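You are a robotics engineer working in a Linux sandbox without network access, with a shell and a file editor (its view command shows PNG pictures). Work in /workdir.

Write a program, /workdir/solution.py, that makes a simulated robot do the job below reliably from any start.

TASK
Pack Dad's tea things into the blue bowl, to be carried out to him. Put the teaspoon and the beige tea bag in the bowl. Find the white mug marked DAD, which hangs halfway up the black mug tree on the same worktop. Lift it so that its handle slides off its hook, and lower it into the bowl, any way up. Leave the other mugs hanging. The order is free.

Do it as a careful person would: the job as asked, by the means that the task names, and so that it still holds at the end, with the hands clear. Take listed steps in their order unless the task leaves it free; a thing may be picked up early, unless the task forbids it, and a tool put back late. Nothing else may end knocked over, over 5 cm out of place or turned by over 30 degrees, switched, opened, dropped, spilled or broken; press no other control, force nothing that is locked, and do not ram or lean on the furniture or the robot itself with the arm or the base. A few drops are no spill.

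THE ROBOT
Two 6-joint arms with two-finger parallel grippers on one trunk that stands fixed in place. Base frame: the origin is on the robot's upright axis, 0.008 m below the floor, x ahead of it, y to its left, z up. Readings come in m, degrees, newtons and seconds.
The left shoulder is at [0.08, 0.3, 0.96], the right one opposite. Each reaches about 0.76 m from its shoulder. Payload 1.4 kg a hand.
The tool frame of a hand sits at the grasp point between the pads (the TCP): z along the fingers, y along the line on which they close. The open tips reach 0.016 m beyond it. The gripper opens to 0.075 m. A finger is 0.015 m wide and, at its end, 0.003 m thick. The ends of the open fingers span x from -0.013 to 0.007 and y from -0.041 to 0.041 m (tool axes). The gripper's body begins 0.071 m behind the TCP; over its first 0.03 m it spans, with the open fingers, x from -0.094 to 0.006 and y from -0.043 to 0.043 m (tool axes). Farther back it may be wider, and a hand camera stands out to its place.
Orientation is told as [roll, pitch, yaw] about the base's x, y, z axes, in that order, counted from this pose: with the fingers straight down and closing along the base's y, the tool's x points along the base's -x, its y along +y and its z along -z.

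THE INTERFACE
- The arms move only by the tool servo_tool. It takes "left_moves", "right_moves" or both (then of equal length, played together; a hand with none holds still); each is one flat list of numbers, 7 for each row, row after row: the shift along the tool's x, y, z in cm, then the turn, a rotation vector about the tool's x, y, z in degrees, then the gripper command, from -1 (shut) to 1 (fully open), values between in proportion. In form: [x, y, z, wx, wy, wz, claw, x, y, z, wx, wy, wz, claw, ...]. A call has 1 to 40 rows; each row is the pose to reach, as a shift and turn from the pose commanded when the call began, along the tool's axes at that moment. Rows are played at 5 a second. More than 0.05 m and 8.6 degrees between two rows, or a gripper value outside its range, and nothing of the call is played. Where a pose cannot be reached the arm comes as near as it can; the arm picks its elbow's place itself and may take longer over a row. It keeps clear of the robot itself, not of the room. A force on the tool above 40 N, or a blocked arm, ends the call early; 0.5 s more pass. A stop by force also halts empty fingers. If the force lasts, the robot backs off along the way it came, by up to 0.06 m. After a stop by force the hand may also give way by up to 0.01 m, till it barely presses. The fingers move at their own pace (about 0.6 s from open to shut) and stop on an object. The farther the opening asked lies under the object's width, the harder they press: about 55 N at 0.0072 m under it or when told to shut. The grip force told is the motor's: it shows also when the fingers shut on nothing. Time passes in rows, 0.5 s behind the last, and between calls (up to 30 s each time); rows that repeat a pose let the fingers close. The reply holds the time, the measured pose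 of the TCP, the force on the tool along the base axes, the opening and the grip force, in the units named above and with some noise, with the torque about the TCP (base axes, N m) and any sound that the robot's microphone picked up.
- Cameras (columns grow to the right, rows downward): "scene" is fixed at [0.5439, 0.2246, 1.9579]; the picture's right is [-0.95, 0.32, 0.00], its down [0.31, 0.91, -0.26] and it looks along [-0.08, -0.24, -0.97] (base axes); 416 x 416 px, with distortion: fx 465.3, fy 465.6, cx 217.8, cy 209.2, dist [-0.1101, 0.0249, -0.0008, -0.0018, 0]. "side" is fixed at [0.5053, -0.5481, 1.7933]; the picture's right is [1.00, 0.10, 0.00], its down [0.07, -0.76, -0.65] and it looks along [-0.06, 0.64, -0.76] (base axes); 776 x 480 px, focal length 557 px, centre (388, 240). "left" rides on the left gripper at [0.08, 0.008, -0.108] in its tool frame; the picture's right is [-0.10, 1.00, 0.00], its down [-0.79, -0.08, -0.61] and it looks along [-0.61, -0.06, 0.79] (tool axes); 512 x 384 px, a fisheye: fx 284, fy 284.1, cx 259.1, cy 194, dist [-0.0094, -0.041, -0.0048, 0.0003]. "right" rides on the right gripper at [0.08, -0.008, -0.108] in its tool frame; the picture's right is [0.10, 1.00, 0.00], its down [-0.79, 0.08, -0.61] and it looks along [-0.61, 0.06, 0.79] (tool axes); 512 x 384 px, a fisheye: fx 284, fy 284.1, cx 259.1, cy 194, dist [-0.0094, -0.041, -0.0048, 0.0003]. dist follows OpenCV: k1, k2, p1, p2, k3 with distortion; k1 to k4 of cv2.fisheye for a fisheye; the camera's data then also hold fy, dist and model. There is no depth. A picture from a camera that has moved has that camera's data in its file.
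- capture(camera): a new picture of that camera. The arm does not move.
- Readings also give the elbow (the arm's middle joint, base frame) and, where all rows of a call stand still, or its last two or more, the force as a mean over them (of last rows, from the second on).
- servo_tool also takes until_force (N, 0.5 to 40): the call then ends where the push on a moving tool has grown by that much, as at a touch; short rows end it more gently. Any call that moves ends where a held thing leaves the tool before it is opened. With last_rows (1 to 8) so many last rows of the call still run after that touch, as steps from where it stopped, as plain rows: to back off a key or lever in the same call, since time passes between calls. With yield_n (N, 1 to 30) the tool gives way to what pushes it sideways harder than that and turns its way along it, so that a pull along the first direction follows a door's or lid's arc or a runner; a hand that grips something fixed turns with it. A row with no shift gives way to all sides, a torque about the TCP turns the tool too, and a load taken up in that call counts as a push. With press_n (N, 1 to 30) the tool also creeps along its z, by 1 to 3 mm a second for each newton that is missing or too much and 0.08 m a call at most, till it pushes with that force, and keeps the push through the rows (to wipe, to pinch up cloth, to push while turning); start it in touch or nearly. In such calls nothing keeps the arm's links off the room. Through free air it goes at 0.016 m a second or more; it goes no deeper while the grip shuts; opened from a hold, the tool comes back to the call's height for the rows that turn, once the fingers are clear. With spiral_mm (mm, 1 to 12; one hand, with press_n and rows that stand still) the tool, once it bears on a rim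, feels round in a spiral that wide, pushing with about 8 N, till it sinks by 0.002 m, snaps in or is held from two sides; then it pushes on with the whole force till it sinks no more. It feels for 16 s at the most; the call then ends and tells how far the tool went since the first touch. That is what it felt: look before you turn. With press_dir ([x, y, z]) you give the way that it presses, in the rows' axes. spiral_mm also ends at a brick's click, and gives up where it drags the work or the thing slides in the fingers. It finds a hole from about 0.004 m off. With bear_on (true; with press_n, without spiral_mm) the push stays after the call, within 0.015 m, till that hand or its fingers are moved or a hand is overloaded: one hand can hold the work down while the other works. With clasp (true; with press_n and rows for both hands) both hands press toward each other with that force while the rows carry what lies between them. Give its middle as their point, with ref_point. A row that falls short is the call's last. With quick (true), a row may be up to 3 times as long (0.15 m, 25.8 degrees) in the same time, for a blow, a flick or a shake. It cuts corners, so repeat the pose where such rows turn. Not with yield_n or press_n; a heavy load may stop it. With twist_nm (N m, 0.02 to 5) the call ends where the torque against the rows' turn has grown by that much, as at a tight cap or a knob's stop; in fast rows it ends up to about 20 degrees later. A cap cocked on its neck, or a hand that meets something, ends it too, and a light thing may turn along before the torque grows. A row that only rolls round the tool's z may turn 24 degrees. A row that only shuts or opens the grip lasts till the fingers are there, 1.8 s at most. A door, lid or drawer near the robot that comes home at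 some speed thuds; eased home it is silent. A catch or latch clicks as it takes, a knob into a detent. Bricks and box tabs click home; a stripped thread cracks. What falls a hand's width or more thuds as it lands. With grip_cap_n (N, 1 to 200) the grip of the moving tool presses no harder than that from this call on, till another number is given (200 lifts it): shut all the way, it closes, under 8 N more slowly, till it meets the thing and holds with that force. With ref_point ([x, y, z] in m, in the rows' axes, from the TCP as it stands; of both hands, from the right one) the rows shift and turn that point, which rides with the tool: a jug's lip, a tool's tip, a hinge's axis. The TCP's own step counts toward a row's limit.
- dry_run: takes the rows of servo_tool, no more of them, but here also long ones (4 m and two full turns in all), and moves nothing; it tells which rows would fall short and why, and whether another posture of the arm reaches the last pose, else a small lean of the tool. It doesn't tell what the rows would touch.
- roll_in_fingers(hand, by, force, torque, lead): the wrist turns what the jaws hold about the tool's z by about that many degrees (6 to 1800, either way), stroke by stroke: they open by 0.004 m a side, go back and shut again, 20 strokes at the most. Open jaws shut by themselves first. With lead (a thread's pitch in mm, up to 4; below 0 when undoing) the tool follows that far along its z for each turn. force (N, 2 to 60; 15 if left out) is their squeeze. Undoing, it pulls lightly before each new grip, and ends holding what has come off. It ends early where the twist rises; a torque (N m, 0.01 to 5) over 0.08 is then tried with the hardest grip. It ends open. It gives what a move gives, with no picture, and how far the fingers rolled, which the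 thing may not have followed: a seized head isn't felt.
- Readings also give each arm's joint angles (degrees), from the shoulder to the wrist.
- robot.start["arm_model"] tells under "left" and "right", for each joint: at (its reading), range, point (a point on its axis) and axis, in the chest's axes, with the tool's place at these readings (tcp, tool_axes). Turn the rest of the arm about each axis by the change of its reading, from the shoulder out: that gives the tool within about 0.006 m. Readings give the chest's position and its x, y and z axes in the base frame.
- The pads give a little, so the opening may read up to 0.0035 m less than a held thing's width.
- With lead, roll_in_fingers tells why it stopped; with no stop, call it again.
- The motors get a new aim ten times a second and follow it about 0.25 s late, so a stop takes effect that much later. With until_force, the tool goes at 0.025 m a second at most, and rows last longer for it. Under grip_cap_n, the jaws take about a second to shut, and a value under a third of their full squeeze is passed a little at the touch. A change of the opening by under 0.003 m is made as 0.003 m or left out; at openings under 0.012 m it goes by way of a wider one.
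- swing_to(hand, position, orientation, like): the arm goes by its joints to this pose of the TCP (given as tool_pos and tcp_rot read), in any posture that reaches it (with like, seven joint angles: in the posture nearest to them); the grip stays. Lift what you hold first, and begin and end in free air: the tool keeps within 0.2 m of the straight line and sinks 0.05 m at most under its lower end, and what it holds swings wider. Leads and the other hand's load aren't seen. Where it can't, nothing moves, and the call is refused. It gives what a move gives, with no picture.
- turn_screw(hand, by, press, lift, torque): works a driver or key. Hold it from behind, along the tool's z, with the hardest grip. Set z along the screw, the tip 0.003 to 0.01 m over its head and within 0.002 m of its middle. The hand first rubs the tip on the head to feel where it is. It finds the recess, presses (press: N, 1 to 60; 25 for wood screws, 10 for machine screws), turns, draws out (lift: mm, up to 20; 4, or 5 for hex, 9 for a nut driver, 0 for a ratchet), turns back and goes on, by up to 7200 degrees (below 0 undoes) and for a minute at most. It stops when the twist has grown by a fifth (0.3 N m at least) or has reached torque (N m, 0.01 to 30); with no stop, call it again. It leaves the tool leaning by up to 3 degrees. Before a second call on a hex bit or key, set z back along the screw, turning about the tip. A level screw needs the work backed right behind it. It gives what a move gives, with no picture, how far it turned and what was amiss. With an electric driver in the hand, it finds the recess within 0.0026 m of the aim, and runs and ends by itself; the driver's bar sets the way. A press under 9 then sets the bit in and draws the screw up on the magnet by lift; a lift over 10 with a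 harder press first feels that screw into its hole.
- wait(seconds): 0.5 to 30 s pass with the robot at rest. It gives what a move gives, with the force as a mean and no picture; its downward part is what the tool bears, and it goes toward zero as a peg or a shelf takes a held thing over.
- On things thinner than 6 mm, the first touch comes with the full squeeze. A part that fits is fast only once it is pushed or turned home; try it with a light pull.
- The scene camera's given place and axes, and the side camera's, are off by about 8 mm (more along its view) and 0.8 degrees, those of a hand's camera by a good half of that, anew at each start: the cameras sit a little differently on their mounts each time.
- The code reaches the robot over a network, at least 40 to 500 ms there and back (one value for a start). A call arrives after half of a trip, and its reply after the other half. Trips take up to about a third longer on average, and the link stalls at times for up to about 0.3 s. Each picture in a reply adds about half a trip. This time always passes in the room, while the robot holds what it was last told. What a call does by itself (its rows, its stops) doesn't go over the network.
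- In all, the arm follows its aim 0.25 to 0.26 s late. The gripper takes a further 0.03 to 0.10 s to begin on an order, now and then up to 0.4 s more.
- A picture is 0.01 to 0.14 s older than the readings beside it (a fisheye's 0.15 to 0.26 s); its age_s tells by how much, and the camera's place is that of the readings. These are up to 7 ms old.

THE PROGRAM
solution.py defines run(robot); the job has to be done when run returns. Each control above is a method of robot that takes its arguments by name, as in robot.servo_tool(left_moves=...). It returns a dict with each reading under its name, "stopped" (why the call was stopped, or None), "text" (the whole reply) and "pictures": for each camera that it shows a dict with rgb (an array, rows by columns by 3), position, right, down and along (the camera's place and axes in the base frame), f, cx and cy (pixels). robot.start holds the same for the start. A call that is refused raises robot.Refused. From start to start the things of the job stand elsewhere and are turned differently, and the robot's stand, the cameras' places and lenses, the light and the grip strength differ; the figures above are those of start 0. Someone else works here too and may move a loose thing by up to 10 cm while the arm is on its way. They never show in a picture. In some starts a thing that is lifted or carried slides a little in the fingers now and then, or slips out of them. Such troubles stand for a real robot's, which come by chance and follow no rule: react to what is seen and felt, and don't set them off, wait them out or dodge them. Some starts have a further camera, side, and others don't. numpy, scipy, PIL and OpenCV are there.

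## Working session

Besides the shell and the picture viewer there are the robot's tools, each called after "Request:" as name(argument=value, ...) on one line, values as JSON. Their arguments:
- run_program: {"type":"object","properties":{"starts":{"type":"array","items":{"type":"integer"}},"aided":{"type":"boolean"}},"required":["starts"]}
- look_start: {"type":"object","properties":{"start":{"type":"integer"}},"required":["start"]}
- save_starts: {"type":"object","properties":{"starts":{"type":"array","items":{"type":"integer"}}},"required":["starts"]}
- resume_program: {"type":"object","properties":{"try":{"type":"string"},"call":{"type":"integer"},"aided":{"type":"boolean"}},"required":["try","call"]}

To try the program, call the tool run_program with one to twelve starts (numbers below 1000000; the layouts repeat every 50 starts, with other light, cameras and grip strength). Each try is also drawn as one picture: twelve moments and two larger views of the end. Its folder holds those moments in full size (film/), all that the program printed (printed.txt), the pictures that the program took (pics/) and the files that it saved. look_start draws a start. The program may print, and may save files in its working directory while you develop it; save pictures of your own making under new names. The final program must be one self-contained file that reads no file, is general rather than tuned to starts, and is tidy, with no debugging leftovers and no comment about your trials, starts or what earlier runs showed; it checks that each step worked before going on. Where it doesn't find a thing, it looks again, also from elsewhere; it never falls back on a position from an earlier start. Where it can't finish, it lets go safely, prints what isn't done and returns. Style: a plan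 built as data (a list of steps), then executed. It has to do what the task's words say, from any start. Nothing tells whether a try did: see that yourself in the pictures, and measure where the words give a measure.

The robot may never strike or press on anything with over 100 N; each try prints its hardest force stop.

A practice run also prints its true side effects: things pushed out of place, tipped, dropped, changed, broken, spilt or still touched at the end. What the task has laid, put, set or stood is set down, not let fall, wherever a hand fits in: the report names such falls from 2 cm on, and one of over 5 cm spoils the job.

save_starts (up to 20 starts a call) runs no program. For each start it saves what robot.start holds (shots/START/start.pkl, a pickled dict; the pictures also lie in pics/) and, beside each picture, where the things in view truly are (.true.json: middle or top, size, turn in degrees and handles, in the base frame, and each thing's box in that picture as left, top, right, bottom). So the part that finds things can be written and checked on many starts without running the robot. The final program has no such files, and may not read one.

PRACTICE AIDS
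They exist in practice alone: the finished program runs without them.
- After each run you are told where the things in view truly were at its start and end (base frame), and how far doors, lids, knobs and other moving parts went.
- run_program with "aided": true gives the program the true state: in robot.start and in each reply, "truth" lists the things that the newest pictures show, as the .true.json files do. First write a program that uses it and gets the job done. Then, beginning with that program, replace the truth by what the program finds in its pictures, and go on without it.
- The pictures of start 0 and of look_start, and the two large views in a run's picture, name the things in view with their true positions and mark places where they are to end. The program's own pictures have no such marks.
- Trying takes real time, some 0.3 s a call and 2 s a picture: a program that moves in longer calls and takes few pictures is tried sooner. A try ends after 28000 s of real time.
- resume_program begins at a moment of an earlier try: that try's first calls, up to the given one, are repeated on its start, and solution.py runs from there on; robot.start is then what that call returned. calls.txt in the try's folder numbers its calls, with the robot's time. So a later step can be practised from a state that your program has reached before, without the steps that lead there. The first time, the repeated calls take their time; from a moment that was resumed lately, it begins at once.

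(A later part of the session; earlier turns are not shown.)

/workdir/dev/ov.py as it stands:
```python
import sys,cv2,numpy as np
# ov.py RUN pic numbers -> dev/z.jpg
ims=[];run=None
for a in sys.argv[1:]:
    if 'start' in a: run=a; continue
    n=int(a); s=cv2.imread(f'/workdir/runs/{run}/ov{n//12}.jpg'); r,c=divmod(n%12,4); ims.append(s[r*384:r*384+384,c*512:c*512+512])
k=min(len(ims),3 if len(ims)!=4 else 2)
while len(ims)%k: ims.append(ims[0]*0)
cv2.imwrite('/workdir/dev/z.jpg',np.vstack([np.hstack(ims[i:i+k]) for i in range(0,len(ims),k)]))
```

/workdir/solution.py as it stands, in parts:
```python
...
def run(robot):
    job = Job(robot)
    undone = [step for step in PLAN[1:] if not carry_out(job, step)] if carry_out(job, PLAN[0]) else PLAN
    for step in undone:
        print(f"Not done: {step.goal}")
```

View /workdir/dev/z.jpg

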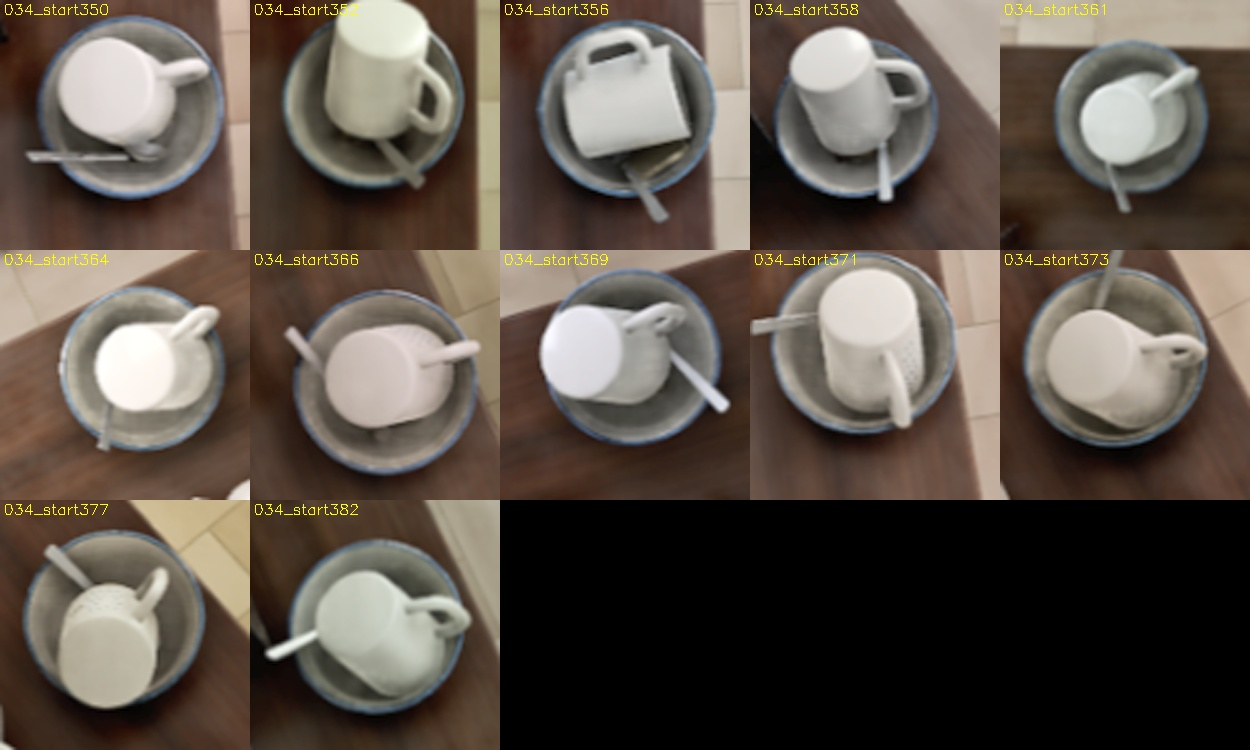

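View /workdir/runs/034_start356/film.png

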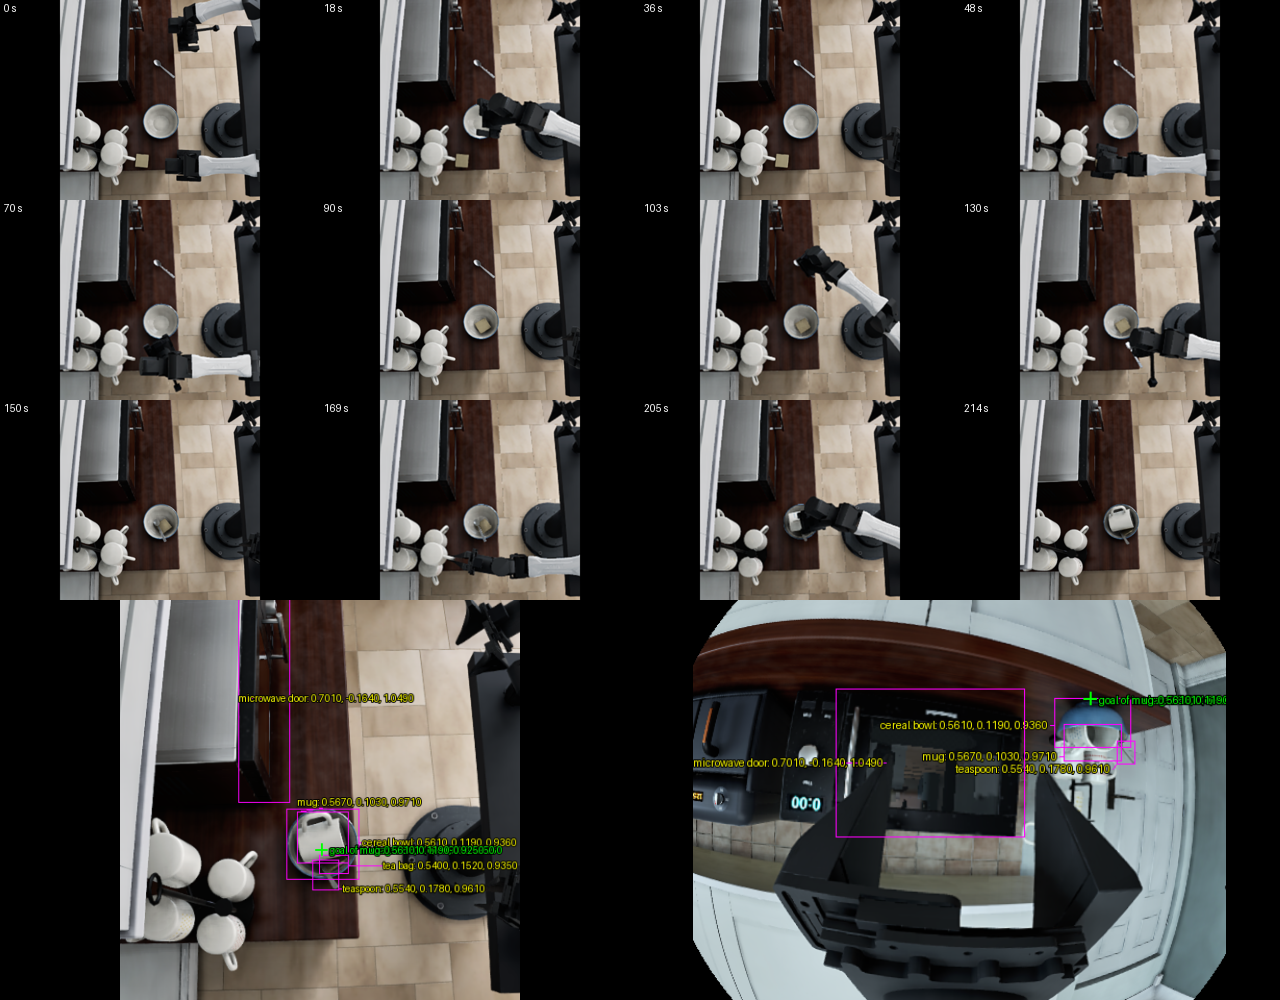

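Request:
run_program(starts=[404,410,418,420,424,428,434,436,441,445,447,449])

```text
start 404: the program ran to its end; ended at 212 s after 119 calls; force stops 0; side effects: none; picture: runs/035_start404/film.png
truly, at the start (base frame, m): teaspoon middle [0.519, -0.276, 0.916], turned 8.0 degrees; cereal bowl middle [0.558, -0.073, 0.943], turned -89.0 degrees; tea bag middle [0.568, 0.069, 0.916], turned -106.0 degrees; mug middle [0.688, 0.051, 1.104], turned 166.0 degrees; microwave stop button middle [0.663, -0.584, 0.96], slid to -0.0 (shut 0.0, open 0.002); microwave start button middle [0.664, -0.628, 0.96], slid to -0.0 (shut 0.0, open 0.002); microwave time dial middle [0.655, -0.607, 1.061], turned to 0.0 degrees (shut 0.0, open 330.0); mug middle [0.736, 0.107, 0.989], turned 111.0 degrees; microwave door middle [0.674, -0.366, 1.056], turned to 0.0 degrees (shut 0.0, open 100.0)
truly, at the end (base frame, m): teaspoon middle [0.527, -0.057, 0.956], turned -59.0 degrees; cereal bowl middle [0.558, -0.073, 0.943], turned -87.0 degrees; tea bag middle [0.544, -0.064, 0.931], turned -66.0 degrees; mug middle [0.563, -0.076, 0.987], turned 119.0 degrees; microwave door middle [0.674, -0.366, 1.056], turned to 0.0 degrees (shut 0.0, open 100.0)
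truly, parts that move: microwave stop button slides from 0 (shut) to 2 (open) mm: -0 at the start, -0 to -0 on the way, -0 at the end; microwave start button slides from 0 (shut) to 2 (open) mm: -0 at the start, -0 to -0 on the way, -0 at the end; microwave time dial turns from 0 (shut) to 330 (open) degrees: 0 at the start, 0 to 0 on the way, 0 at the end; microwave door turns from 0 (shut) to 100 (open) degrees: 0 at the start, 0 to 0 on the way, 0 at the end; microwave turntable turns from 0 (shut) to 90 (open) degrees: 0 at the start, 0 to 0 on the way, 0 at the end; pan cupboard door turns from 0 (shut) to 108 (open) degrees: 0 at the start, 0 to 0 on the way, 0 at the end

start 410: the program ran to its end; ended at 245 s after 142 calls; force stops 0; side effects: none; picture: runs/035_start410/film.png
truly, at the start (base frame, m): teaspoon middle [0.639, -0.123, 0.913], turned 144.0 degrees; cereal bowl middle [0.545, 0.086, 0.94], turned -87.0 degrees; tea bag middle [0.57, 0.233, 0.913], turned -22.0 degrees; mug middle [0.671, 0.213, 1.101], turned 168.0 degrees; microwave stop button middle [0.661, -0.412, 0.957], slid to -0.0 (shut 0.0, open 0.002); microwave start button middle [0.663, -0.456, 0.957], slid to -0.0 (shut 0.0, open 0.002); microwave time dial middle [0.653, -0.434, 1.058], turned to 0.0 degrees (shut 0.0, open 330.0); microwave door middle [0.667, -0.194, 1.053], turned to 0.0 degrees (shut 0.0, open 100.0); mug middle [0.719, 0.271, 0.986], turned 113.0 degrees; mug middle [0.701, 0.132, 0.986], turned -127.0 degrees; mug tree middle [0.75, 0.196, 1.117], turned -87.0 degrees
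truly, at the end (base frame, m): teaspoon middle [0.6, 0.07, 0.97], turned -179.0 degrees; cereal bowl middle [0.543, 0.085, 0.94], turned -93.0 degrees; tea bag middle [0.586, 0.094, 0.945], turned -81.0 degrees; mug middle [0.522, 0.084, 0.966], turned -179.0 degrees; microwave door middle [0.667, -0.194, 1.053], turned to 0.0 degrees (shut 0.0, open 100.0); microwave time dial middle [0.653, -0.434, 1.058], turned to 0.0 degrees (shut 0.0, open 330.0)
truly, parts that move: microwave stop button slides from 0 (shut) to 2 (open) mm: -0 at the start, -0 to -0 on the way, -0 at the end; microwave start button slides from 0 (shut) to 2 (open) mm: -0 at the start, -0 to -0 on the way, -0 at the end; microwave time dial turns from 0 (shut) to 330 (open) degrees: 0 at the start, 0 to 0 on the way, 0 at the end; microwave door turns from 0 (shut) to 100 (open) degrees: 0 at the start, 0 to 0 on the way, 0 at the end; microwave turntable turns from 0 (shut) to 90 (open) degrees: 0 at the start, 0 to 0 on the way, 0 at the end; pan cupboard door turns from 0 (shut) to 108 (open) degrees: 0 at the start, 0 to 0 on the way, 0 at the end
Trying to put the teaspoon in the bowl: the teaspoon is no longer where it was
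Trying to put the teaspoon in the bowl: the teaspoon is no longer where it was

start 418: the program ran to its end; ended at 249 s after 121 calls; force stops 0; side effects: none; picture: runs/035_start418/film.png
truly, at the start (base frame, m): teaspoon middle [0.561, -0.217, 0.905], turned -65.0 degrees; cereal bowl middle [0.507, -0.046, 0.932], turned 176.0 degrees; tea bag middle [0.63, 0.072, 0.905], turned -75.0 degrees; mug middle [0.683, 0.068, 1.092], turned 159.0 degrees; microwave stop button middle [0.585, -0.476, 0.948], slid to -0.0 (shut 0.0, open 0.002); microwave start button middle [0.58, -0.519, 0.948], slid to -0.0 (shut 0.0, open 0.002); microwave door middle [0.624, -0.261, 1.045], turned to 0.0 degrees (shut 0.0, open 100.0); microwave time dial middle [0.574, -0.496, 1.05], turned to 0.0 degrees (shut 0.0, open 330.0); mug middle [0.739, 0.118, 0.977], turned 104.0 degrees; mug middle [0.7, -0.016, 0.977], turned -136.0 degrees; mug tree middle [0.758, 0.04, 1.109], turned -96.0 degrees
truly, at the end (base frame, m): teaspoon middle [0.551, -0.064, 0.952], turned 111.0 degrees; cereal bowl middle [0.507, -0.046, 0.932], turned 176.0 degrees; tea bag middle [0.508, -0.047, 0.912], turned -123.0 degrees; mug middle [0.492, -0.046, 0.978], turned -164.0 degrees; microwave door middle [0.624, -0.261, 1.045], turned to 0.0 degrees (shut 0.0, open 100.0); microwave time dial middle [0.574, -0.496, 1.05], turned to 0.0 degrees (shut 0.0, open 330.0); microwave stop button middle [0.585, -0.476, 0.948], slid to -0.0 (shut 0.0, open 0.002)
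truly, parts that move: microwave stop button slides from 0 (shut) to 2 (open) mm: -0 at the start, -0 to -0 on the way, -0 at the end; microwave start button slides from 0 (shut) to 2 (open) mm: -0 at the start, -0 to -0 on the way, -0 at the end; microwave door turns from 0 (shut) to 100 (open) degrees: 0 at the start, 0 to 0 on the way, 0 at the end; microwave time dial turns from 0 (shut) to 330 (open) degrees: 0 at the start, 0 to 0 on the way, 0 at the end; microwave turntable turns from 0 (shut) to 90 (open) degrees: 0 at the start, 0 to 0 on the way, 0 at the end; pan cupboard door turns from 0 (shut) to 108 (open) degrees: 0 at the start, 0 to 0 on the way, 0 at the end
Not done: the mug lies outside the bowl again

start 420: the program ran to its end; ended at 229 s after 116 calls; force stops 0; side effects: none; picture: runs/035_start420/film.png
truly, at the start (base frame, m): teaspoon middle [0.525, -0.195, 0.922], turned 82.0 degrees; cereal bowl middle [0.528, -0.022, 0.949], turned 152.0 degrees; tea bag middle [0.564, 0.14, 0.922], turned 96.0 degrees; mug middle [0.697, 0.149, 1.109], turned 160.0 degrees; microwave stop button middle [0.6, -0.475, 0.965], slid to -0.0 (shut 0.0, open 0.002); microwave start button middle [0.596, -0.518, 0.965], slid to -0.0 (shut 0.0, open 0.002); microwave door middle [0.636, -0.259, 1.062], turned to 0.0 degrees (shut 0.0, open 100.0); microwave time dial middle [0.589, -0.496, 1.067], turned to 0.0 degrees (shut 0.0, open 330.0); mug middle [0.752, 0.199, 0.994], turned 105.0 degrees; mug middle [0.716, 0.064, 0.994], turned -135.0 degrees; mug tree middle [0.773, 0.121, 1.125], turned -95.0 degrees
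truly, at the end (base frame, m): teaspoon middle [0.494, -0.021, 0.962], turned -31.0 degrees; cereal bowl middle [0.528, -0.022, 0.949], turned 152.0 degrees; tea bag middle [0.518, -0.011, 0.935], turned 47.0 degrees; mug middle [0.533, -0.037, 0.991], turned -162.0 degrees; microwave door middle [0.636, -0.259, 1.062], turned to 0.0 degrees (shut 0.0, open 100.0); microwave time dial middle [0.589, -0.496, 1.067], turned to 0.0 degrees (shut 0.0, open 330.0); microwave stop button middle [0.6, -0.475, 0.965], slid to -0.0 (shut 0.0, open 0.002)
truly, parts that move: microwave stop button slides from 0 (shut) to 2 (open) mm: -0 at the start, -0 to -0 on the way, -0 at the end; microwave start button slides from 0 (shut) to 2 (open) mm: -0 at the start, -0 to -0 on the way, -0 at the end; microwave door turns from 0 (shut) to 100 (open) degrees: 0 at the start, 0 to 0 on the way, 0 at the end; microwave time dial turns from 0 (shut) to 330 (open) degrees: 0 at the start, 0 to 0 on the way, 0 at the end; microwave turntable turns from 0 (shut) to 90 (open) degrees: 0 at the start, 0 to 0 on the way, 0 at the end; pan cupboard door turns from 0 (shut) to 108 (open) degrees: 0 at the start, 0 to 0 on the way, 0 at the end

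start 424: the program ran to its end; ended at 240 s after 124 calls; force stops 0; side effects: none; picture: runs/035_start424/film.png
truly, at the start (base frame, m): teaspoon middle [0.631, -0.131, 0.913], turned -45.0 degrees; cereal bowl middle [0.584, 0.027, 0.94], turned -91.0 degrees; tea bag middle [0.524, 0.159, 0.913], turned -42.0 degrees; mug middle [0.717, 0.146, 1.101], turned 164.0 degrees; microwave stop button middle [0.67, -0.412, 0.957], slid to -0.0 (shut 0.0, open 0.002); microwave start button middle [0.669, -0.456, 0.957], slid to -0.0 (shut 0.0, open 0.002); microwave time dial middle [0.661, -0.434, 1.058], turned to 0.0 degrees (shut 0.0, open 330.0); microwave door middle [0.689, -0.195, 1.053], turned to 0.0 degrees (shut 0.0, open 100.0); mug middle [0.768, 0.2, 0.986], turned 109.0 degrees; mug middle [0.742, 0.063, 0.986], turned -131.0 degrees; mug tree middle [0.794, 0.124, 1.117], turned -91.0 degrees
truly, at the end (base frame, m): teaspoon middle [0.571, 0.059, 0.956], turned -34.0 degrees; cereal bowl middle [0.584, 0.027, 0.94], turned -91.0 degrees; tea bag middle [0.584, 0.027, 0.92], turned -31.0 degrees; mug middle [0.592, 0.023, 0.987], turned 119.0 degrees; microwave door middle [0.689, -0.195, 1.053], turned to 0.0 degrees (shut 0.0, open 100.0); microwave time dial middle [0.661, -0.434, 1.058], turned to 0.0 degrees (shut 0.0, open 330.0)
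truly, parts that move: microwave stop button slides from 0 (shut) to 2 (open) mm: -0 at the start, -0 to -0 on the way, -0 at the end; microwave start button slides from 0 (shut) to 2 (open) mm: -0 at the start, -0 to -0 on the way, -0 at the end; microwave time dial turns from 0 (shut) to 330 (open) degrees: 0 at the start, 0 to 0 on the way, 0 at the end; microwave door turns from 0 (shut) to 100 (open) degrees: 0 at the start, 0 to 0 on the way, 0 at the end; pan cupboard door turns from 0 (shut) to 108 (open) degrees: 0 at the start, 0 to 0 on the way, 0 at the end; microwave turntable turns from 0 (shut) to 90 (open) degrees: 0 at the start, 0 to 0 on the way, 0 at the end

start 428: the program ran to its end; ended at 357 s after 148 calls; force stops 0; side effects: none; picture: runs/035_start428/film.png
truly, at the start (base frame, m): teaspoon middle [0.63, -0.037, 0.923], turned -179.0 degrees; cereal bowl middle [0.557, 0.075, 0.95], turned 94.0 degrees; tea bag middle [0.594, 0.217, 0.923], turned 114.0 degrees; mug middle [0.692, 0.22, 1.11], turned 170.0 degrees; microwave stop button middle [0.705, -0.403, 0.966], slid to -0.0 (shut 0.0, open 0.002); microwave start button middle [0.709, -0.446, 0.966], slid to -0.0 (shut 0.0, open 0.002); mug middle [0.738, 0.279, 0.995], turned 115.0 degrees; microwave door middle [0.703, -0.184, 1.063], turned to 0.0 degrees (shut 0.0, open 100.0); microwave time dial middle [0.698, -0.425, 1.068], turned to 0.0 degrees (shut 0.0, open 330.0); mug middle [0.725, 0.14, 0.995], turned -125.0 degrees; mug tree middle [0.771, 0.206, 1.127], turned -85.0 degrees
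truly, at the end (base frame, m): teaspoon middle [0.63, -0.037, 0.923], turned -179.0 degrees; cereal bowl middle [0.557, 0.075, 0.95], turned 94.0 degrees; tea bag middle [0.557, 0.075, 0.93], turned 133.0 degrees; mug middle [0.548, 0.072, 0.986], turned -150.0 degrees; microwave door middle [0.703, -0.184, 1.063], turned to 0.0 degrees (shut 0.0, open 100.0)
truly, parts that move: microwave stop button slides from 0 (shut) to 2 (open) mm: -0 at the start, -0 to -0 on the way, -0 at the end; microwave start button slides from 0 (shut) to 2 (open) mm: -0 at the start, -0 to -0 on the way, -0 at the end; microwave door turns from 0 (shut) to 100 (open) degrees: 0 at the start, 0 to 0 on the way, 0 at the end; microwave time dial turns from 0 (shut) to 330 (open) degrees: 0 at the start, 0 to 0 on the way, 0 at the end; microwave turntable turns from 0 (shut) to 90 (open) degrees: 0 at the start, 0 to 0 on the way, 0 at the end; pan cupboard door turns from 0 (shut) to 108 (open) degrees: 0 at the start, 0 to 0 on the way, 0 at the end
Trying to put the teaspoon in the bowl: the teaspoon is no longer where it was
Trying to put the teaspoon in the bowl: the teaspoon is no longer where it was
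Trying to put the teaspoon in the bowl: the teaspoon is no longer where it was
Trying to put the teaspoon in the bowl: the teaspoon is no longer where it was
Trying to put the teaspoon in the bowl: the teaspoon is no longer where it was
Trying to put the teaspoon in the bowl: the teaspoon is no longer where it was
Trying to put the teaspoon in the bowl: the teaspoon is no longer where it was
Trying to put the teaspoon in the bowl: the teaspoon is no longer where it was
Trying to put the teaspoon in the bowl: the teaspoon is no longer where it was
Trying to put the teaspoon in the bowl: the teaspoon is no longer where it was
Trying to lower the mug marked DAD into the bowl: no mug marked DAD is to be seen
Not done: put the teaspoon in the bowl

start 434: the program ran to its end; ended at 266 s after 130 calls; force stops 0; side effects: none; picture: runs/035_start434/film.png
truly, at the start (base frame, m): teaspoon middle [0.588, -0.065, 0.904], turned -9.0 degrees; cereal bowl middle [0.538, 0.114, 0.931], turned -83.0 degrees; tea bag middle [0.582, 0.35, 0.904], turned -101.0 degrees; mug middle [0.656, 0.249, 1.092], turned 172.0 degrees; microwave stop button middle [0.68, -0.318, 0.947], slid to -0.0 (shut 0.0, open 0.002); microwave start button middle [0.685, -0.362, 0.947], slid to -0.0 (shut 0.0, open 0.002); microwave time dial middle [0.674, -0.341, 1.049], turned to 0.0 degrees (shut 0.0, open 330.0); microwave door middle [0.672, -0.1, 1.044], turned to 0.0 degrees (shut 0.0, open 100.0); mug middle [0.7, 0.31, 0.977], turned 117.0 degrees; mug middle [0.691, 0.17, 0.977], turned -123.0 degrees; bakeware cupboard door middle [0.554, -0.438, 0.5], turned to 0.0 degrees (shut 0.0, open 108.0); mug tree middle [0.735, 0.237, 1.108], turned -83.0 degrees
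truly, at the end (base frame, m): teaspoon middle [0.523, 0.128, 0.942], turned -27.0 degrees; cereal bowl middle [0.538, 0.114, 0.931], turned -83.0 degrees; tea bag middle [0.537, 0.115, 0.911], turned -106.0 degrees; mug middle [0.537, 0.094, 0.976], turned -179.0 degrees; microwave time dial middle [0.674, -0.341, 1.049], turned to 0.0 degrees (shut 0.0, open 330.0); microwave door middle [0.672, -0.1, 1.044], turned to 0.0 degrees (shut 0.0, open 100.0)
truly, parts that move: microwave stop button slides from 0 (shut) to 2 (open) mm: -0 at the start, -0 to -0 on the way, -0 at the end; microwave start button slides from 0 (shut) to 2 (open) mm: -0 at the start, -0 to -0 on the way, -0 at the end; microwave time dial turns from 0 (shut) to 330 (open) degrees: 0 at the start, 0 to 0 on the way, 0 at the end; microwave door turns from 0 (shut) to 100 (open) degrees: 0 at the start, 0 to 0 on the way, 0 at the end; bakeware cupboard door turns from 0 (shut) to 108 (open) degrees: 0 at the start, 0 to 0 on the way, 0 at the end; microwave turntable turns from 0 (shut) to 90 (open) degrees: 0 at the start, 0 to 0 on the way, 0 at the end; pan cupboard door turns from 0 (shut) to 108 (open) degrees: 0 at the start, 0 to 0 on the way, 0 at the end
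Trying to put the teaspoon in the bowl: the teaspoon lies otherwise than the grip was planned for
Trying to put the teaspoon in the bowl: found no clear way for the arm

start 436: the program ran to its end; ended at 223 s after 114 calls; force stops 0; side effects: none; picture: runs/035_start436/film.png
truly, at the start (base frame, m): teaspoon middle [0.591, -0.15, 0.917], turned 83.0 degrees; cereal bowl middle [0.525, 0.012, 0.944], turned -86.0 degrees; tea bag middle [0.487, 0.236, 0.917], turned 98.0 degrees; mug middle [0.648, 0.142, 1.105], turned 169.0 degrees; microwave stop button middle [0.649, -0.421, 0.961], slid to -0.0 (shut 0.0, open 0.002); microwave start button middle [0.652, -0.465, 0.961], slid to -0.0 (shut 0.0, open 0.002); microwave door middle [0.649, -0.202, 1.057], turned to 0.0 degrees (shut 0.0, open 100.0); microwave time dial middle [0.642, -0.443, 1.062], turned to 0.0 degrees (shut 0.0, open 330.0); mug middle [0.694, 0.201, 0.99], turned 114.0 degrees
truly, at the end (base frame, m): teaspoon middle [0.515, 0.039, 0.957], turned -34.0 degrees; cereal bowl middle [0.525, 0.012, 0.944], turned -86.0 degrees; tea bag middle [0.524, 0.012, 0.924], turned 152.0 degrees; mug middle [0.513, -0.01, 0.987], turned 171.0 degrees; microwave door middle [0.649, -0.202, 1.057], turned to 0.0 degrees (shut 0.0, open 100.0); microwave time dial middle [0.642, -0.443, 1.062], turned to 0.0 degrees (shut 0.0, open 330.0); mug middle [0.694, 0.201, 0.99], turned 114.0 degrees
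truly, parts that move: microwave stop button slides from 0 (shut) to 2 (open) mm: -0 at the start, -0 to -0 on the way, -0 at the end; microwave start button slides from 0 (shut) to 2 (open) mm: -0 at the start, -0 to -0 on the way, -0 at the end; microwave door turns from 0 (shut) to 100 (open) degrees: 0 at the start, 0 to 0 on the way, 0 at the end; microwave time dial turns from 0 (shut) to 330 (open) degrees: 0 at the start, 0 to 0 on the way, 0 at the end; microwave turntable turns from 0 (shut) to 90 (open) degrees: 0 at the start, 0 to 0 on the way, 0 at the end; pan cupboard door turns from 0 (shut) to 108 (open) degrees: 0 at the start, 0 to 0 on the way, 0 at the end

start 441: the program ran to its end; ended at 206 s after 119 calls; force stops 0; side effects: none; picture: runs/035_start441/film.png
truly, at the start (base frame, m): teaspoon middle [0.554, -0.083, 0.916], turned 22.0 degrees; cereal bowl middle [0.629, 0.11, 0.944], turned 95.0 degrees; tea bag middle [0.545, 0.233, 0.916], turned 177.0 degrees; mug middle [0.765, 0.164, 1.104], turned 166.0 degrees; microwave stop button middle [0.688, -0.429, 0.96], slid to -0.0 (shut 0.0, open 0.002); microwave start button middle [0.689, -0.473, 0.96], slid to -0.0 (shut 0.0, open 0.002); microwave door middle [0.7, -0.212, 1.056], turned to 0.0 degrees (shut 0.0, open 100.0); microwave time dial middle [0.679, -0.452, 1.062], turned to 0.0 degrees (shut 0.0, open 330.0); mug middle [0.814, 0.22, 0.989], turned 111.0 degrees
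truly, at the end (base frame, m): teaspoon middle [0.648, 0.07, 0.961], turned 65.0 degrees; cereal bowl middle [0.63, 0.11, 0.944], turned 95.0 degrees; tea bag middle [0.629, 0.111, 0.923], turned 167.0 degrees; mug middle [0.615, 0.124, 0.991], turned 165.0 degrees; microwave door middle [0.7, -0.212, 1.056], turned to 0.0 degrees (shut 0.0, open 100.0)
truly, parts that move: microwave stop button slides from 0 (shut) to 2 (open) mm: -0 at the start, -0 to -0 on the way, -0 at the end; microwave start button slides from 0 (shut) to 2 (open) mm: -0 at the start, -0 to -0 on the way, -0 at the end; microwave door turns from 0 (shut) to 100 (open) degrees: 0 at the start, 0 to 0 on the way, 0 at the end; microwave time dial turns from 0 (shut) to 330 (open) degrees: 0 at the start, 0 to 0 on the way, 0 at the end; microwave turntable turns from 0 (shut) to 90 (open) degrees: 0 at the start, 0 to 0 on the way, 0 at the end; pan cupboard door turns from 0 (shut) to 108 (open) degrees: 0 at the start, 0 to 0 on the way, 0 at the end

start 445: the program ran to its end; ended at 235 s after 119 calls; force stops 0; side effects: none; picture: runs/035_start445/film.png
truly, at the start (base frame, m): teaspoon middle [0.527, -0.114, 0.92], turned -14.0 degrees; cereal bowl middle [0.557, 0.049, 0.948], turned 88.0 degrees; tea bag middle [0.562, 0.255, 0.92], turned -119.0 degrees; mug middle [0.733, 0.214, 1.108], turned 165.0 degrees; microwave stop button middle [0.636, -0.379, 0.964], slid to -0.0 (shut 0.0, open 0.002); microwave start button middle [0.636, -0.423, 0.964], slid to -0.0 (shut 0.0, open 0.002); microwave time dial middle [0.627, -0.401, 1.066], turned to 0.0 degrees (shut 0.0, open 330.0); microwave door middle [0.652, -0.161, 1.06], turned to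 0.0 degrees (shut 0.0, open 100.0); mug middle [0.783, 0.268, 0.993], turned 110.0 degrees; mug middle [0.759, 0.131, 0.993], turned -130.0 degrees; bakeware cupboard door middle [0.497, -0.484, 0.516], turned to 0.0 degrees (shut 0.0, open 108.0); mug tree middle [0.81, 0.193, 1.124], turned -90.0 degrees
truly, at the end (base frame, m): teaspoon middle [0.536, 0.069, 0.959], turned -75.0 degrees; cereal bowl middle [0.557, 0.049, 0.948], turned 88.0 degrees; tea bag middle [0.559, 0.067, 0.934], turned -99.0 degrees; mug middle [0.567, 0.046, 0.991], turned 108.0 degrees; microwave door middle [0.652, -0.161, 1.06], turned to 0.0 degrees (shut 0.0, open 100.0); microwave time dial middle [0.627, -0.401, 1.066], turned to 0.0 degrees (shut 0.0, open 330.0); microwave stop button middle [0.636, -0.379, 0.964], slid to -0.0 (shut 0.0, open 0.002); microwave start button middle [0.636, -0.423, 0.964], slid to -0.0 (shut 0.0, open 0.002)
truly, parts that move: microwave stop button slides from 0 (shut) to 2 (open) mm: -0 at the start, -0 to -0 on the way, -0 at the end; microwave start button slides from 0 (shut) to 2 (open) mm: -0 at the start, -0 to -0 on the way, -0 at the end; microwave time dial turns from 0 (shut) to 330 (open) degrees: 0 at the start, 0 to 0 on the way, 0 at the end; microwave door turns from 0 (shut) to 100 (open) degrees: 0 at the start, 0 to 0 on the way, 0 at the end; bakeware cupboard door turns from 0 (shut) to 108 (open) degrees: 0 at the start, 0 to 0 on the way, 0 at the end; microwave turntable turns from 0 (shut) to 90 (open) degrees: 0 at the start, 0 to 0 on the way, 0 at the end; pan cupboard door turns from 0 (shut) to 108 (open) degrees: 0 at the start, 0 to 0 on the way, 0 at the end

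start 447: the program ran to its end; ended at 214 s after 118 calls; force stops 0; side effects: none; picture: runs/035_start447/film.png
truly, at the start (base frame, m): teaspoon middle [0.536, -0.165, 0.922], turned 91.0 degrees; cereal bowl middle [0.547, 0.111, 0.949], turned 3.0 degrees; tea bag middle [0.648, 0.255, 0.922], turned 90.0 degrees; mug middle [0.709, 0.242, 1.109], turned 164.0 degrees; microwave stop button middle [0.657, -0.407, 0.965], slid to -0.0 (shut 0.0, open 0.002); microwave start button middle [0.657, -0.451, 0.965], slid to -0.0 (shut 0.0, open 0.002); microwave time dial middle [0.648, -0.429, 1.067], turned to 0.0 degrees (shut 0.0, open 330.0); microwave door middle [0.677, -0.19, 1.062], turned to 0.0 degrees (shut 0.0, open 100.0); mug middle [0.76, 0.296, 0.994], turned 109.0 degrees; mug middle [0.733, 0.159, 0.994], turned -131.0 degrees; mug tree middle [0.786, 0.22, 1.126], turned -91.0 degrees; bakeware cupboard door middle [0.517, -0.51, 0.517], turned to 0.0 degrees (shut 0.0, open 108.0)
truly, at the end (base frame, m): teaspoon middle [0.54, 0.072, 0.966], turned 100.0 degrees; cereal bowl middle [0.547, 0.111, 0.949], turned 3.0 degrees; tea bag middle [0.548, 0.11, 0.929], turned 103.0 degrees; mug middle [0.528, 0.125, 0.989], turned -148.0 degrees; microwave door middle [0.677, -0.19, 1.062], turned to 0.0 degrees (shut 0.0, open 100.0); microwave time dial middle [0.648, -0.429, 1.067], turned to 0.0 degrees (shut 0.0, open 330.0)
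truly, parts that move: microwave stop button slides from 0 (shut) to 2 (open) mm: -0 at the start, -0 to -0 on the way, -0 at the end; microwave start button slides from 0 (shut) to 2 (open) mm: -0 at the start, -0 to -0 on the way, -0 at the end; microwave time dial turns from 0 (shut) to 330 (open) degrees: 0 at the start, 0 to 0 on the way, 0 at the end; microwave door turns from 0 (shut) to 100 (open) degrees: 0 at the start, 0 to 0 on the way, 0 at the end; bakeware cupboard door turns from 0 (shut) to 108 (open) degrees: 0 at the start, 0 to 0 on the way, 0 at the end; microwave turntable turns from 0 (shut) to 90 (open) degrees: 0 at the start, 0 to 0 on the way, 0 at the end; pan cupboard door turns from 0 (shut) to 108 (open) degrees: 0 at the start, 0 to 0 on the way, 0 at the end

start 449: the program ran to its end; ended at 218 s after 125 calls; force stops 0; side effects: none; picture: runs/035_start449/film.png
truly, at the start (base frame, m): teaspoon middle [0.537, -0.139, 0.912], turned 160.0 degrees; cereal bowl middle [0.52, 0.056, 0.939], turned 87.0 degrees; tea bag middle [0.634, 0.203, 0.912], turned 163.0 degrees; mug middle [0.691, 0.19, 1.1], turned 161.0 degrees; microwave stop button middle [0.608, -0.475, 0.955], slid to -0.0 (shut 0.0, open 0.002); microwave door middle [0.638, -0.259, 1.052], turned to 0.0 degrees (shut 0.0, open 100.0); mug middle [0.745, 0.241, 0.985], turned 106.0 degrees; microwave start button middle [0.605, -0.519, 0.955], slid to -0.0 (shut 0.0, open 0.002); mug middle [0.712, 0.105, 0.985], turned -134.0 degrees; microwave time dial middle [0.597, -0.496, 1.057], turned to 0.0 degrees (shut 0.0, open 330.0); mug tree middle [0.767, 0.164, 1.116], turned -94.0 degrees
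truly, at the end (base frame, m): teaspoon middle [0.513, 0.098, 0.956], turned -122.0 degrees; cereal bowl middle [0.52, 0.056, 0.939], turned 87.0 degrees; tea bag middle [0.52, 0.057, 0.919], turned -172.0 degrees; mug middle [0.521, 0.051, 0.984], turned 95.0 degrees; microwave door middle [0.638, -0.259, 1.052], turned to 0.0 degrees (shut 0.0, open 100.0); microwave time dial middle [0.597, -0.496, 1.057], turned to 0.0 degrees (shut 0.0, open 330.0); microwave stop button middle [0.608, -0.475, 0.955], slid to -0.0 (shut 0.0, open 0.002)
truly, parts that move: microwave stop button slides from 0 (shut) to 2 (open) mm: -0 at the start, -0 to -0 on the way, -0 at the end; microwave door turns from 0 (shut) to 100 (open) degrees: 0 at the start, 0 to 0 on the way, 0 at the end; microwave start button slides from 0 (shut) to 2 (open) mm: -0 at the start, -0 to -0 on the way, -0 at the end; microwave time dial turns from 0 (shut) to 330 (open) degrees: 0 at the start, 0 to 0 on the way, 0 at the end; pan cupboard door turns from 0 (shut) to 108 (open) degrees: 0 at the start, 0 to 0 on the way, 0 at the end; microwave turntable turns from 0 (shut) to 90 (open) degrees: 0 at the start, 0 to 0 on the way, 0 at the end
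Trying to put the teaspoon in the bowl: the teaspoon is no longer where it was
```

```bash
cd /workdir && cp solution.py dev/final_034.py && ls runs/035_start428/pics/*.png | xargs -n1 basename | tr '\n' ' '; cat > dev/pp.py <<'E'
# pp.py RUN n n n RUN n.. : raw pictures of a try -> dev/z.jpg
import cv2,glob,sys,numpy as np
ims=[]
for a in sys.argv[1:]:
    if 'start' in a: run=a; continue
    f=glob.glob(f'/workdir/runs/{run}/pics/{int(a):03d}_*.png')[0]
    im=cv2.resize(cv2.imread(f),(512,384),interpolation=cv2.INTER_CUBIC); im=(255*(im/255.)**.7).astype('uint8'); cv2.putText(im,run[-3:]+' '+f.split('/')[-1],(4,378),0,.6,(0,255,255),2); ims.append(im)
k=min(len(ims),3 if len(ims)!=4 else 2)
while len(ims)%k: ims.append(ims[0]*0)
cv2.imwrite('/workdir/dev/z.jpg',np.vstack([np.hstack(ims[i:i+k]) for i in range(0,len(ims),k)]))
E
./mk
```

```text
000_left.png 000_right.png 000_scene.png 000_side.png 001_scene.png 004_left.png 007_right.png 009_left.png 014_right.png 017_scene.png 018_scene.png 021_left.png 023_left.png 026_left.png 039_scene.png 041_left.png 045_left.png 052_scene.png 053_scene.png 054_scene.png 057_right.png 061_scene.png 064_right.png 068_scene.png 071_right.png 075_scene.png 078_right.png 082_scene.png 084_right.png 088_scene.png 090_right.png 094_scene.png 096_right.png 100_scene.png 102_right.png 106_scene.png 108_right.png 112_scene.png 114_right.png 119_right.png 121_right.png 124_right.png 126_left.png 128_right.png 132_left.png 136_scene.png 138_left.png 140_left.png 142_left.png 149_left.png 151_left.png 153_left.png 154_scene.png 156_left.png 160_left.png 178_scene.png 179_scene.png 180_scene.png 
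```

Request:
run_program(starts=[428,410], aided=true)

```text
start 428: the program ran to its end; ended at 402 s after 168 calls; force stops 0; side effects: none; picture: runs/036_start428/film.png
truly, at the start (base frame, m): teaspoon middle [0.63, -0.037, 0.923], turned -179.0 degrees; cereal bowl middle [0.557, 0.075, 0.95], turned 94.0 degrees; tea bag middle [0.594, 0.217, 0.923], turned 114.0 degrees; mug middle [0.692, 0.22, 1.11], turned 170.0 degrees; microwave stop button middle [0.705, -0.403, 0.966], slid to -0.0 (shut 0.0, open 0.002); microwave start button middle [0.709, -0.446, 0.966], slid to -0.0 (shut 0.0, open 0.002); mug middle [0.738, 0.279, 0.995], turned 115.0 degrees; microwave door middle [0.703, -0.184, 1.063], turned to 0.0 degrees (shut 0.0, open 100.0); microwave time dial middle [0.698, -0.425, 1.068], turned to 0.0 degrees (shut 0.0, open 330.0); mug middle [0.725, 0.14, 0.995], turned -125.0 degrees; mug tree middle [0.771, 0.206, 1.127], turned -85.0 degrees
truly, at the end (base frame, m): teaspoon middle [0.63, -0.037, 0.923], turned -179.0 degrees; cereal bowl middle [0.557, 0.075, 0.95], turned 94.0 degrees; tea bag middle [0.558, 0.075, 0.93], turned 151.0 degrees; mug middle [0.549, 0.072, 0.986], turned -150.0 degrees; microwave door middle [0.703, -0.184, 1.063], turned to 0.0 degrees (shut 0.0, open 100.0)
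truly, parts that move: microwave stop button slides from 0 (shut) to 2 (open) mm: -0 at the start, -0 to -0 on the way, -0 at the end; microwave start button slides from 0 (shut) to 2 (open) mm: -0 at the start, -0 to -0 on the way, -0 at the end; microwave door turns from 0 (shut) to 100 (open) degrees: 0 at the start, 0 to 0 on the way, 0 at the end; microwave time dial turns from 0 (shut) to 330 (open) degrees: 0 at the start, 0 to 0 on the way, 0 at the end; microwave turntable turns from 0 (shut) to 90 (open) degrees: 0 at the start, 0 to 0 on the way, 0 at the end; pan cupboard door turns from 0 (shut) to 108 (open) degrees: 0 at the start, 0 to 0 on the way, 0 at the end
c30 tea bag: stopped in row 19 (left hand): the held thing left the tool
c65 teaspoon: the teaspoon is no longer where it was
c70 teaspoon: the teaspoon is no longer where it was
c75 teaspoon: the teaspoon is no longer where it was
c80 teaspoon: the teaspoon is no longer where it was
c85 teaspoon: the teaspoon is no longer where it was
c90 teaspoon: the teaspoon is no longer where it was
c95 teaspoon: the teaspoon is no longer where it was
c100 teaspoon: the teaspoon is no longer where it was
c105 teaspoon: the teaspoon is no longer where it was
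c110 teaspoon: the teaspoon is no longer where it was
c119 lower the mug marked DAD into the bowl: no mug marked DAD is to be seen
c168 Not done: teaspoon in the bowl
chg0.00 gap-2 bag:l t50 l-0 s0 w44 gap-0 bag:l t19 l-0 s0 w44 chg0.52 dad[0.74 0.37] mug:l t90 l0 s0 w10 gap2 chg0.94

start 410: the program ran to its end; ended at 317 s after 166 calls; force stops 0; side effects: none; picture: runs/036_start410/film.png
truly, at the start (base frame, m): teaspoon middle [0.639, -0.123, 0.913], turned 144.0 degrees; cereal bowl middle [0.545, 0.086, 0.94], turned -87.0 degrees; tea bag middle [0.57, 0.233, 0.913], turned -22.0 degrees; mug middle [0.671, 0.213, 1.101], turned 168.0 degrees; microwave stop button middle [0.661, -0.412, 0.957], slid to -0.0 (shut 0.0, open 0.002); microwave start button middle [0.663, -0.456, 0.957], slid to -0.0 (shut 0.0, open 0.002); microwave time dial middle [0.653, -0.434, 1.058], turned to 0.0 degrees (shut 0.0, open 330.0); microwave door middle [0.667, -0.194, 1.053], turned to 0.0 degrees (shut 0.0, open 100.0); mug middle [0.719, 0.271, 0.986], turned 113.0 degrees; mug middle [0.701, 0.132, 0.986], turned -127.0 degrees; mug tree middle [0.75, 0.196, 1.117], turned -87.0 degrees
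truly, at the end (base frame, m): teaspoon middle [0.564, 0.112, 0.955], turned -100.0 degrees; cereal bowl middle [0.545, 0.086, 0.94], turned -87.0 degrees; tea bag middle [0.545, 0.088, 0.92], turned -42.0 degrees; mug middle [0.527, 0.084, 0.983], turned 100.0 degrees; microwave door middle [0.667, -0.194, 1.053], turned to 0.0 degrees (shut 0.0, open 100.0); microwave time dial middle [0.653, -0.434, 1.058], turned to 0.0 degrees (shut 0.0, open 330.0)
truly, parts that move: microwave stop button slides from 0 (shut) to 2 (open) mm: -0 at the start, -0 to -0 on the way, -0 at the end; microwave start button slides from 0 (shut) to 2 (open) mm: -0 at the start, -0 to -0 on the way, -0 at the end; microwave time dial turns from 0 (shut) to 330 (open) degrees: 0 at the start, 0 to 0 on the way, 0 at the end; microwave door turns from 0 (shut) to 100 (open) degrees: 0 at the start, 0 to 0 on the way, 0 at the end; microwave turntable turns from 0 (shut) to 90 (open) degrees: 0 at the start, 0 to 0 on the way, 0 at the end; pan cupboard door turns from 0 (shut) to 108 (open) degrees: 0 at the start, 0 to 0 on the way, 0 at the end
c47 teaspoon: the teaspoon is no longer where it was
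c57 teaspoon: the teaspoon is no longer where it was
c67 teaspoon: the teaspoon is no longer where it was
c77 teaspoon: the teaspoon is no longer where it was
c87 teaspoon: the teaspoon is no longer where it was
chg0.00 gap1 bag:l t35 l-0 s0 w46 chg0.42 gap-3 oon:r t45 l0 s15 w21 chg0.27 dad[0.69 0.34] mug:l t90 l0 s0 w10 gap3 chg0.92
```

```bash
cd /workdir && grep -n "pic" runs/036_start428/detail.txt | sed -n '16,23p;37,46p' | cut -c1-150; grep "pic" runs/036_start410/detail.txt | sed -n '13,28p' | cut -c1-140
```

```text
61:  pic15 c53 left bowl+0.70/0.8 tree+0.71/0.4 room+1.00/0.7 |  bowl[-10,7,-1]  bag[-13,6,0] poon[-9,8,-1] dad [0.   0.32]
65:  pic16 c56 left bowl+0.67/0.8 tree+0.77/0.3 room.0.86/0.3 |  bowl[-10,7,-1]  bag[-10,6,-1] poon[-9,8,-1] dad [0.   0.32]
71:  pic17 c61 scene bowl+0.95/1.0 tree+0.83/0.8 room+0.99/0.9 spoon+1.00/0.8 |  bowl[-10,7,-1]  bag[-17,12,7] poon[-9,9,-1] dad [0.   0.32]
72:  pic18 c62 scene bowl+0.95/1.0 tree+0.82/0.7 room+0.99/0.9 spoon+1.00/0.8 |  bowl[-10,7,-1]  bag[-17,12,7] poon[-9,9,-1] dad [0.   0.32]
74:  pic19 c63 scene bowl+0.95/1.0 tree+0.83/0.7 room+0.99/0.9 spoon+1.00/0.8 |  bowl[-10,8,-1]  bag[-17,12,7] poon[-9,9,-1] dad [0.   0.32]
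77:  pic20 c65 right bowlX0.28/0.8 room+0.60/0.5 spoonX0.00/0.8 |  bowl[-8,11,-2]  bag[-15,15,6] poon[-7,12,-2] dad [0.   0.32]
82:  pic21 c68 scene bowl+0.95/1.0 tree+0.83/0.7 room+0.99/0.9 spoon+1.00/0.8 |  bowl[-8,11,-2]  bag[-15,15,6] poon[-7,12,-2] dad [0.   0.32]
85:  pic22 c70 right bowlX0.19/0.9 tree.0.25/0.3 room+0.59/0.4 spoonX0.00/0.8 |  bowl[-7,14,-4]  bag[-13,18,4] poon[-5,16,-4] dad [0.   0.32]
141:  pic36 c105 right bowlX0.28/0.7 room+0.65/0.5 spoonX0.00/0.8 |  bowl[-5,15,-6]  bag[-12,20,2] poon[-3,17,-6] dad [0.   0.32]
146:  pic37 c108 scene bowl+0.95/1.0 tree+0.82/0.7 room+0.97/0.9 spoon+1.00/0.8 |  bowl[-5,15,-6]  bag[-12,20,2] poon[-3,17,-6] dad [0.   0.32]
149:  pic38 c110 right bowlX0.31/0.8 room+0.65/0.5 spoonX0.00/0.8 |  bowl[-5,15,-6]  bag[-12,20,2] poon[-3,17,-6] dad [0.   0.32]
154:  pic39 c113 right bowl.0.13/0.2 treeX0.27/0.9 room.0.13/0.3 |  bowl[-5,15,-6]  bag[-12,20,2] poon[-3,17,-6] dad [0.   0.32]
156:  pic40 c115 right treeX0.20/0.6 |  bowl[-5,15,-6]  bag[-12,20,2] poon[-3,17,-6] dad [0.   0.32]
158:  pic41 c117 right treeX0.25/0.8 |  bowl[-5,15,-6]  bag[-12,20,2] poon[-3,17,-6] dad [0.   0.32]
160:  pic42 c119 left tree+0.52/0.8 |  bowl[-6,15,-5]  bag[-13,19,3] poon[-4,17,-5] dad [0.   0.37]
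164:  pic43 c121 right bowlX0.15/0.5 treeX0.28/0.8 |  bowl[-6,15,-5]  bag[-13,19,3] poon[-4,17,-5] dad [0.   0.37]
166:  pic44 c123 right bowlX0.25/0.6 tree.0.40/0.6 room.0.28/0.3 |  bowl[-6,15,-5]  bag[-13,19,3] poon[-4,17,-5] dad [0.   0.37]
168:  pic45 c125 left tree+0.50/0.8 room.1.00/0.2 |  bowl[-7,15,-2]  bag[-13,20,6] poon[-4,17,-2] dad [0.74 0.37]
  pic12 c39 scene bowl+0.91/1.0 tree+0.88/0.9 room+1.00/0.9 spoon+1.00/0.7 |  bowl[9,-10,-3]  bag[15,-15,4] poon[4,-12,-2] dad [0.69 0.34]
  pic13 c40 scene bowl+0.95/1.0 tree+0.89/0.9 room+1.00/0.9 spoon+1.00/0.7 |  bowl[9,-10,-3]  bag[15,-15,4] poon[3,-12,-2] dad [0.69 0.34]
  pic14 c41 scene bowl+0.93/1.0 tree+0.89/0.9 room+1.00/0.9 spoon+1.00/0.7 |  bowl[9,-10,-3]  bag[15,-15,4] poon[3,-12,-2] dad [0.69 0.34]
  pic15 c43 right bowl+0.84/0.4 tree.0.50/0.4 spoon.0.45/0.7 |  bowl[8,-11,-3]  bag[15,-16,3] poon[2,-14,-3] dad [0.69 0.34]
  pic16 c45 right bowl+0.88/0.3 spoon+0.62/0.7 |  bowl[6,-14,-2]  bag[12,-20,4] poon[-2,-18,-2] dad [0.69 0.34]
  pic17 c47 right spoonX0.28/0.7 |  bowl[6,-14,-2]  bag[12,-20,4] poon[-2,-18,-2] dad [0.69 0.34]
  pic18 c51 scene bowl+0.93/1.0 tree+0.88/0.9 room+1.00/0.9 spoon+1.00/0.7 |  bowl[6,-14,-2]  bag[12,-20,4] poon[-2,-18,-2] dad [0.69 0.34]
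  pic19 c53 right bowl+0.84/0.3 tree.0.64/0.3 spoon.0.59/0.6 |  bowl[6,-14,-2]  bag[12,-19,4] poon[-2,-18,-2] dad [0.69 0.34]
  pic20 c55 right bowl+0.72/0.3 spoon+0.68/0.7 |  bowl[6,-15,-2]  bag[12,-20,5] poon[-2,-19,-1] dad [0.69 0.34]
  pic21 c57 right spoonX0.42/0.7 |  bowl[6,-15,-2]  bag[12,-20,5] poon[-2,-19,-1] dad [0.69 0.34]
  pic22 c61 scene bowl+0.93/1.0 tree+0.88/0.9 room+1.00/0.9 spoon+1.00/0.7 |  bowl[6,-15,-2]  bag[12,-20,5] poon[-2,-19,-1] dad [0.69 0.34]
  pic23 c63 right bowl+0.81/0.4 tree.0.60/0.4 spoon.0.54/0.6 |  bowl[6,-14,-2]  bag[12,-20,5] poon[-2,-19,-1] dad [0.69 0.34]
  pic24 c65 right bowl+0.83/0.3 tree.0.62/0.2 spoon.0.56/0.7 |  bowl[6,-15,-2]  bag[12,-20,5] poon[-2,-19,-1] dad [0.69 0.34]
  pic25 c67 right spoonX0.41/0.7 |  bowl[6,-15,-2]  bag[12,-20,5] poon[-2,-19,-1] dad [0.69 0.34]
  pic26 c71 scene bowl+0.91/1.0 tree+0.89/0.9 room+0.99/0.9 spoon+1.00/0.7 |  bowl[6,-15,-2]  bag[12,-20,4] poon[-3,-19,-1] dad [0.69 0.34]
  pic27 c73 right bowl+0.84/0.4 tree.0.51/0.4 spoon.0.46/0.6 |  bowl[6,-14,-2]  bag[12,-20,4] poon[-2,-19,-2] dad [0.69 0.34]
```

```bash
cd /workdir && grep "pic" runs/036_start428/detail.txt | sed -n '1,6p' | cut -c1-170; python3 dev/ov.py 036_start428 1 3 20 036_start410 15 16 17
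```

```text
  pic0 c3 left bowl+0.81/1.0 tree+0.86/0.8 room+0.99/0.9 bag+0.86/1.0 spoon+0.70/0.3 |  bowl[-7,-2,6]  bag[-8,-4,6] poon[-8,-3,6] dad [0. 0.]
  pic1 c5 right bowl+0.86/0.9 tree+0.73/0.8 room+0.93/1.0 bag+1.00/0.5 spoon+1.00/0.8 |  bowl[-1,1,1]  bag[-4,0,2] poon[0,2,2] dad [0. 0.]
  pic2 c7 left bowl+0.86/0.6 tree+0.69/0.8 room.0.98/0.2 bag+1.00/0.3 |  bowl[-9,4,-1]  bag[-12,4,0] poon[-8,5,0] dad [0. 0.]
  pic3 c10 right bowlX0.12/0.6 treeX0.27/0.8 room.0.14/0.3 |  bowl[-9,4,-1]  bag[-12,4,0] poon[-8,5,0] dad [0. 0.]
  pic4 c12 scene bowl+0.95/1.0 tree+0.86/0.7 room+0.99/0.9 bag+1.00/1.0 spoon+1.00/0.8 |  bowl[-8,4,-1]  bag[-12,4,0] poon[-8,5,0] dad [0. 0.]
  pic5 c13 scene bowl+0.95/1.0 tree+0.86/0.7 room+0.99/0.9 bag+1.00/1.0 spoon+1.00/0.8 |  bowl[-8,4,-1]  bag[-12,4,0] poon[-8,5,0] dad [0. 0.]
```

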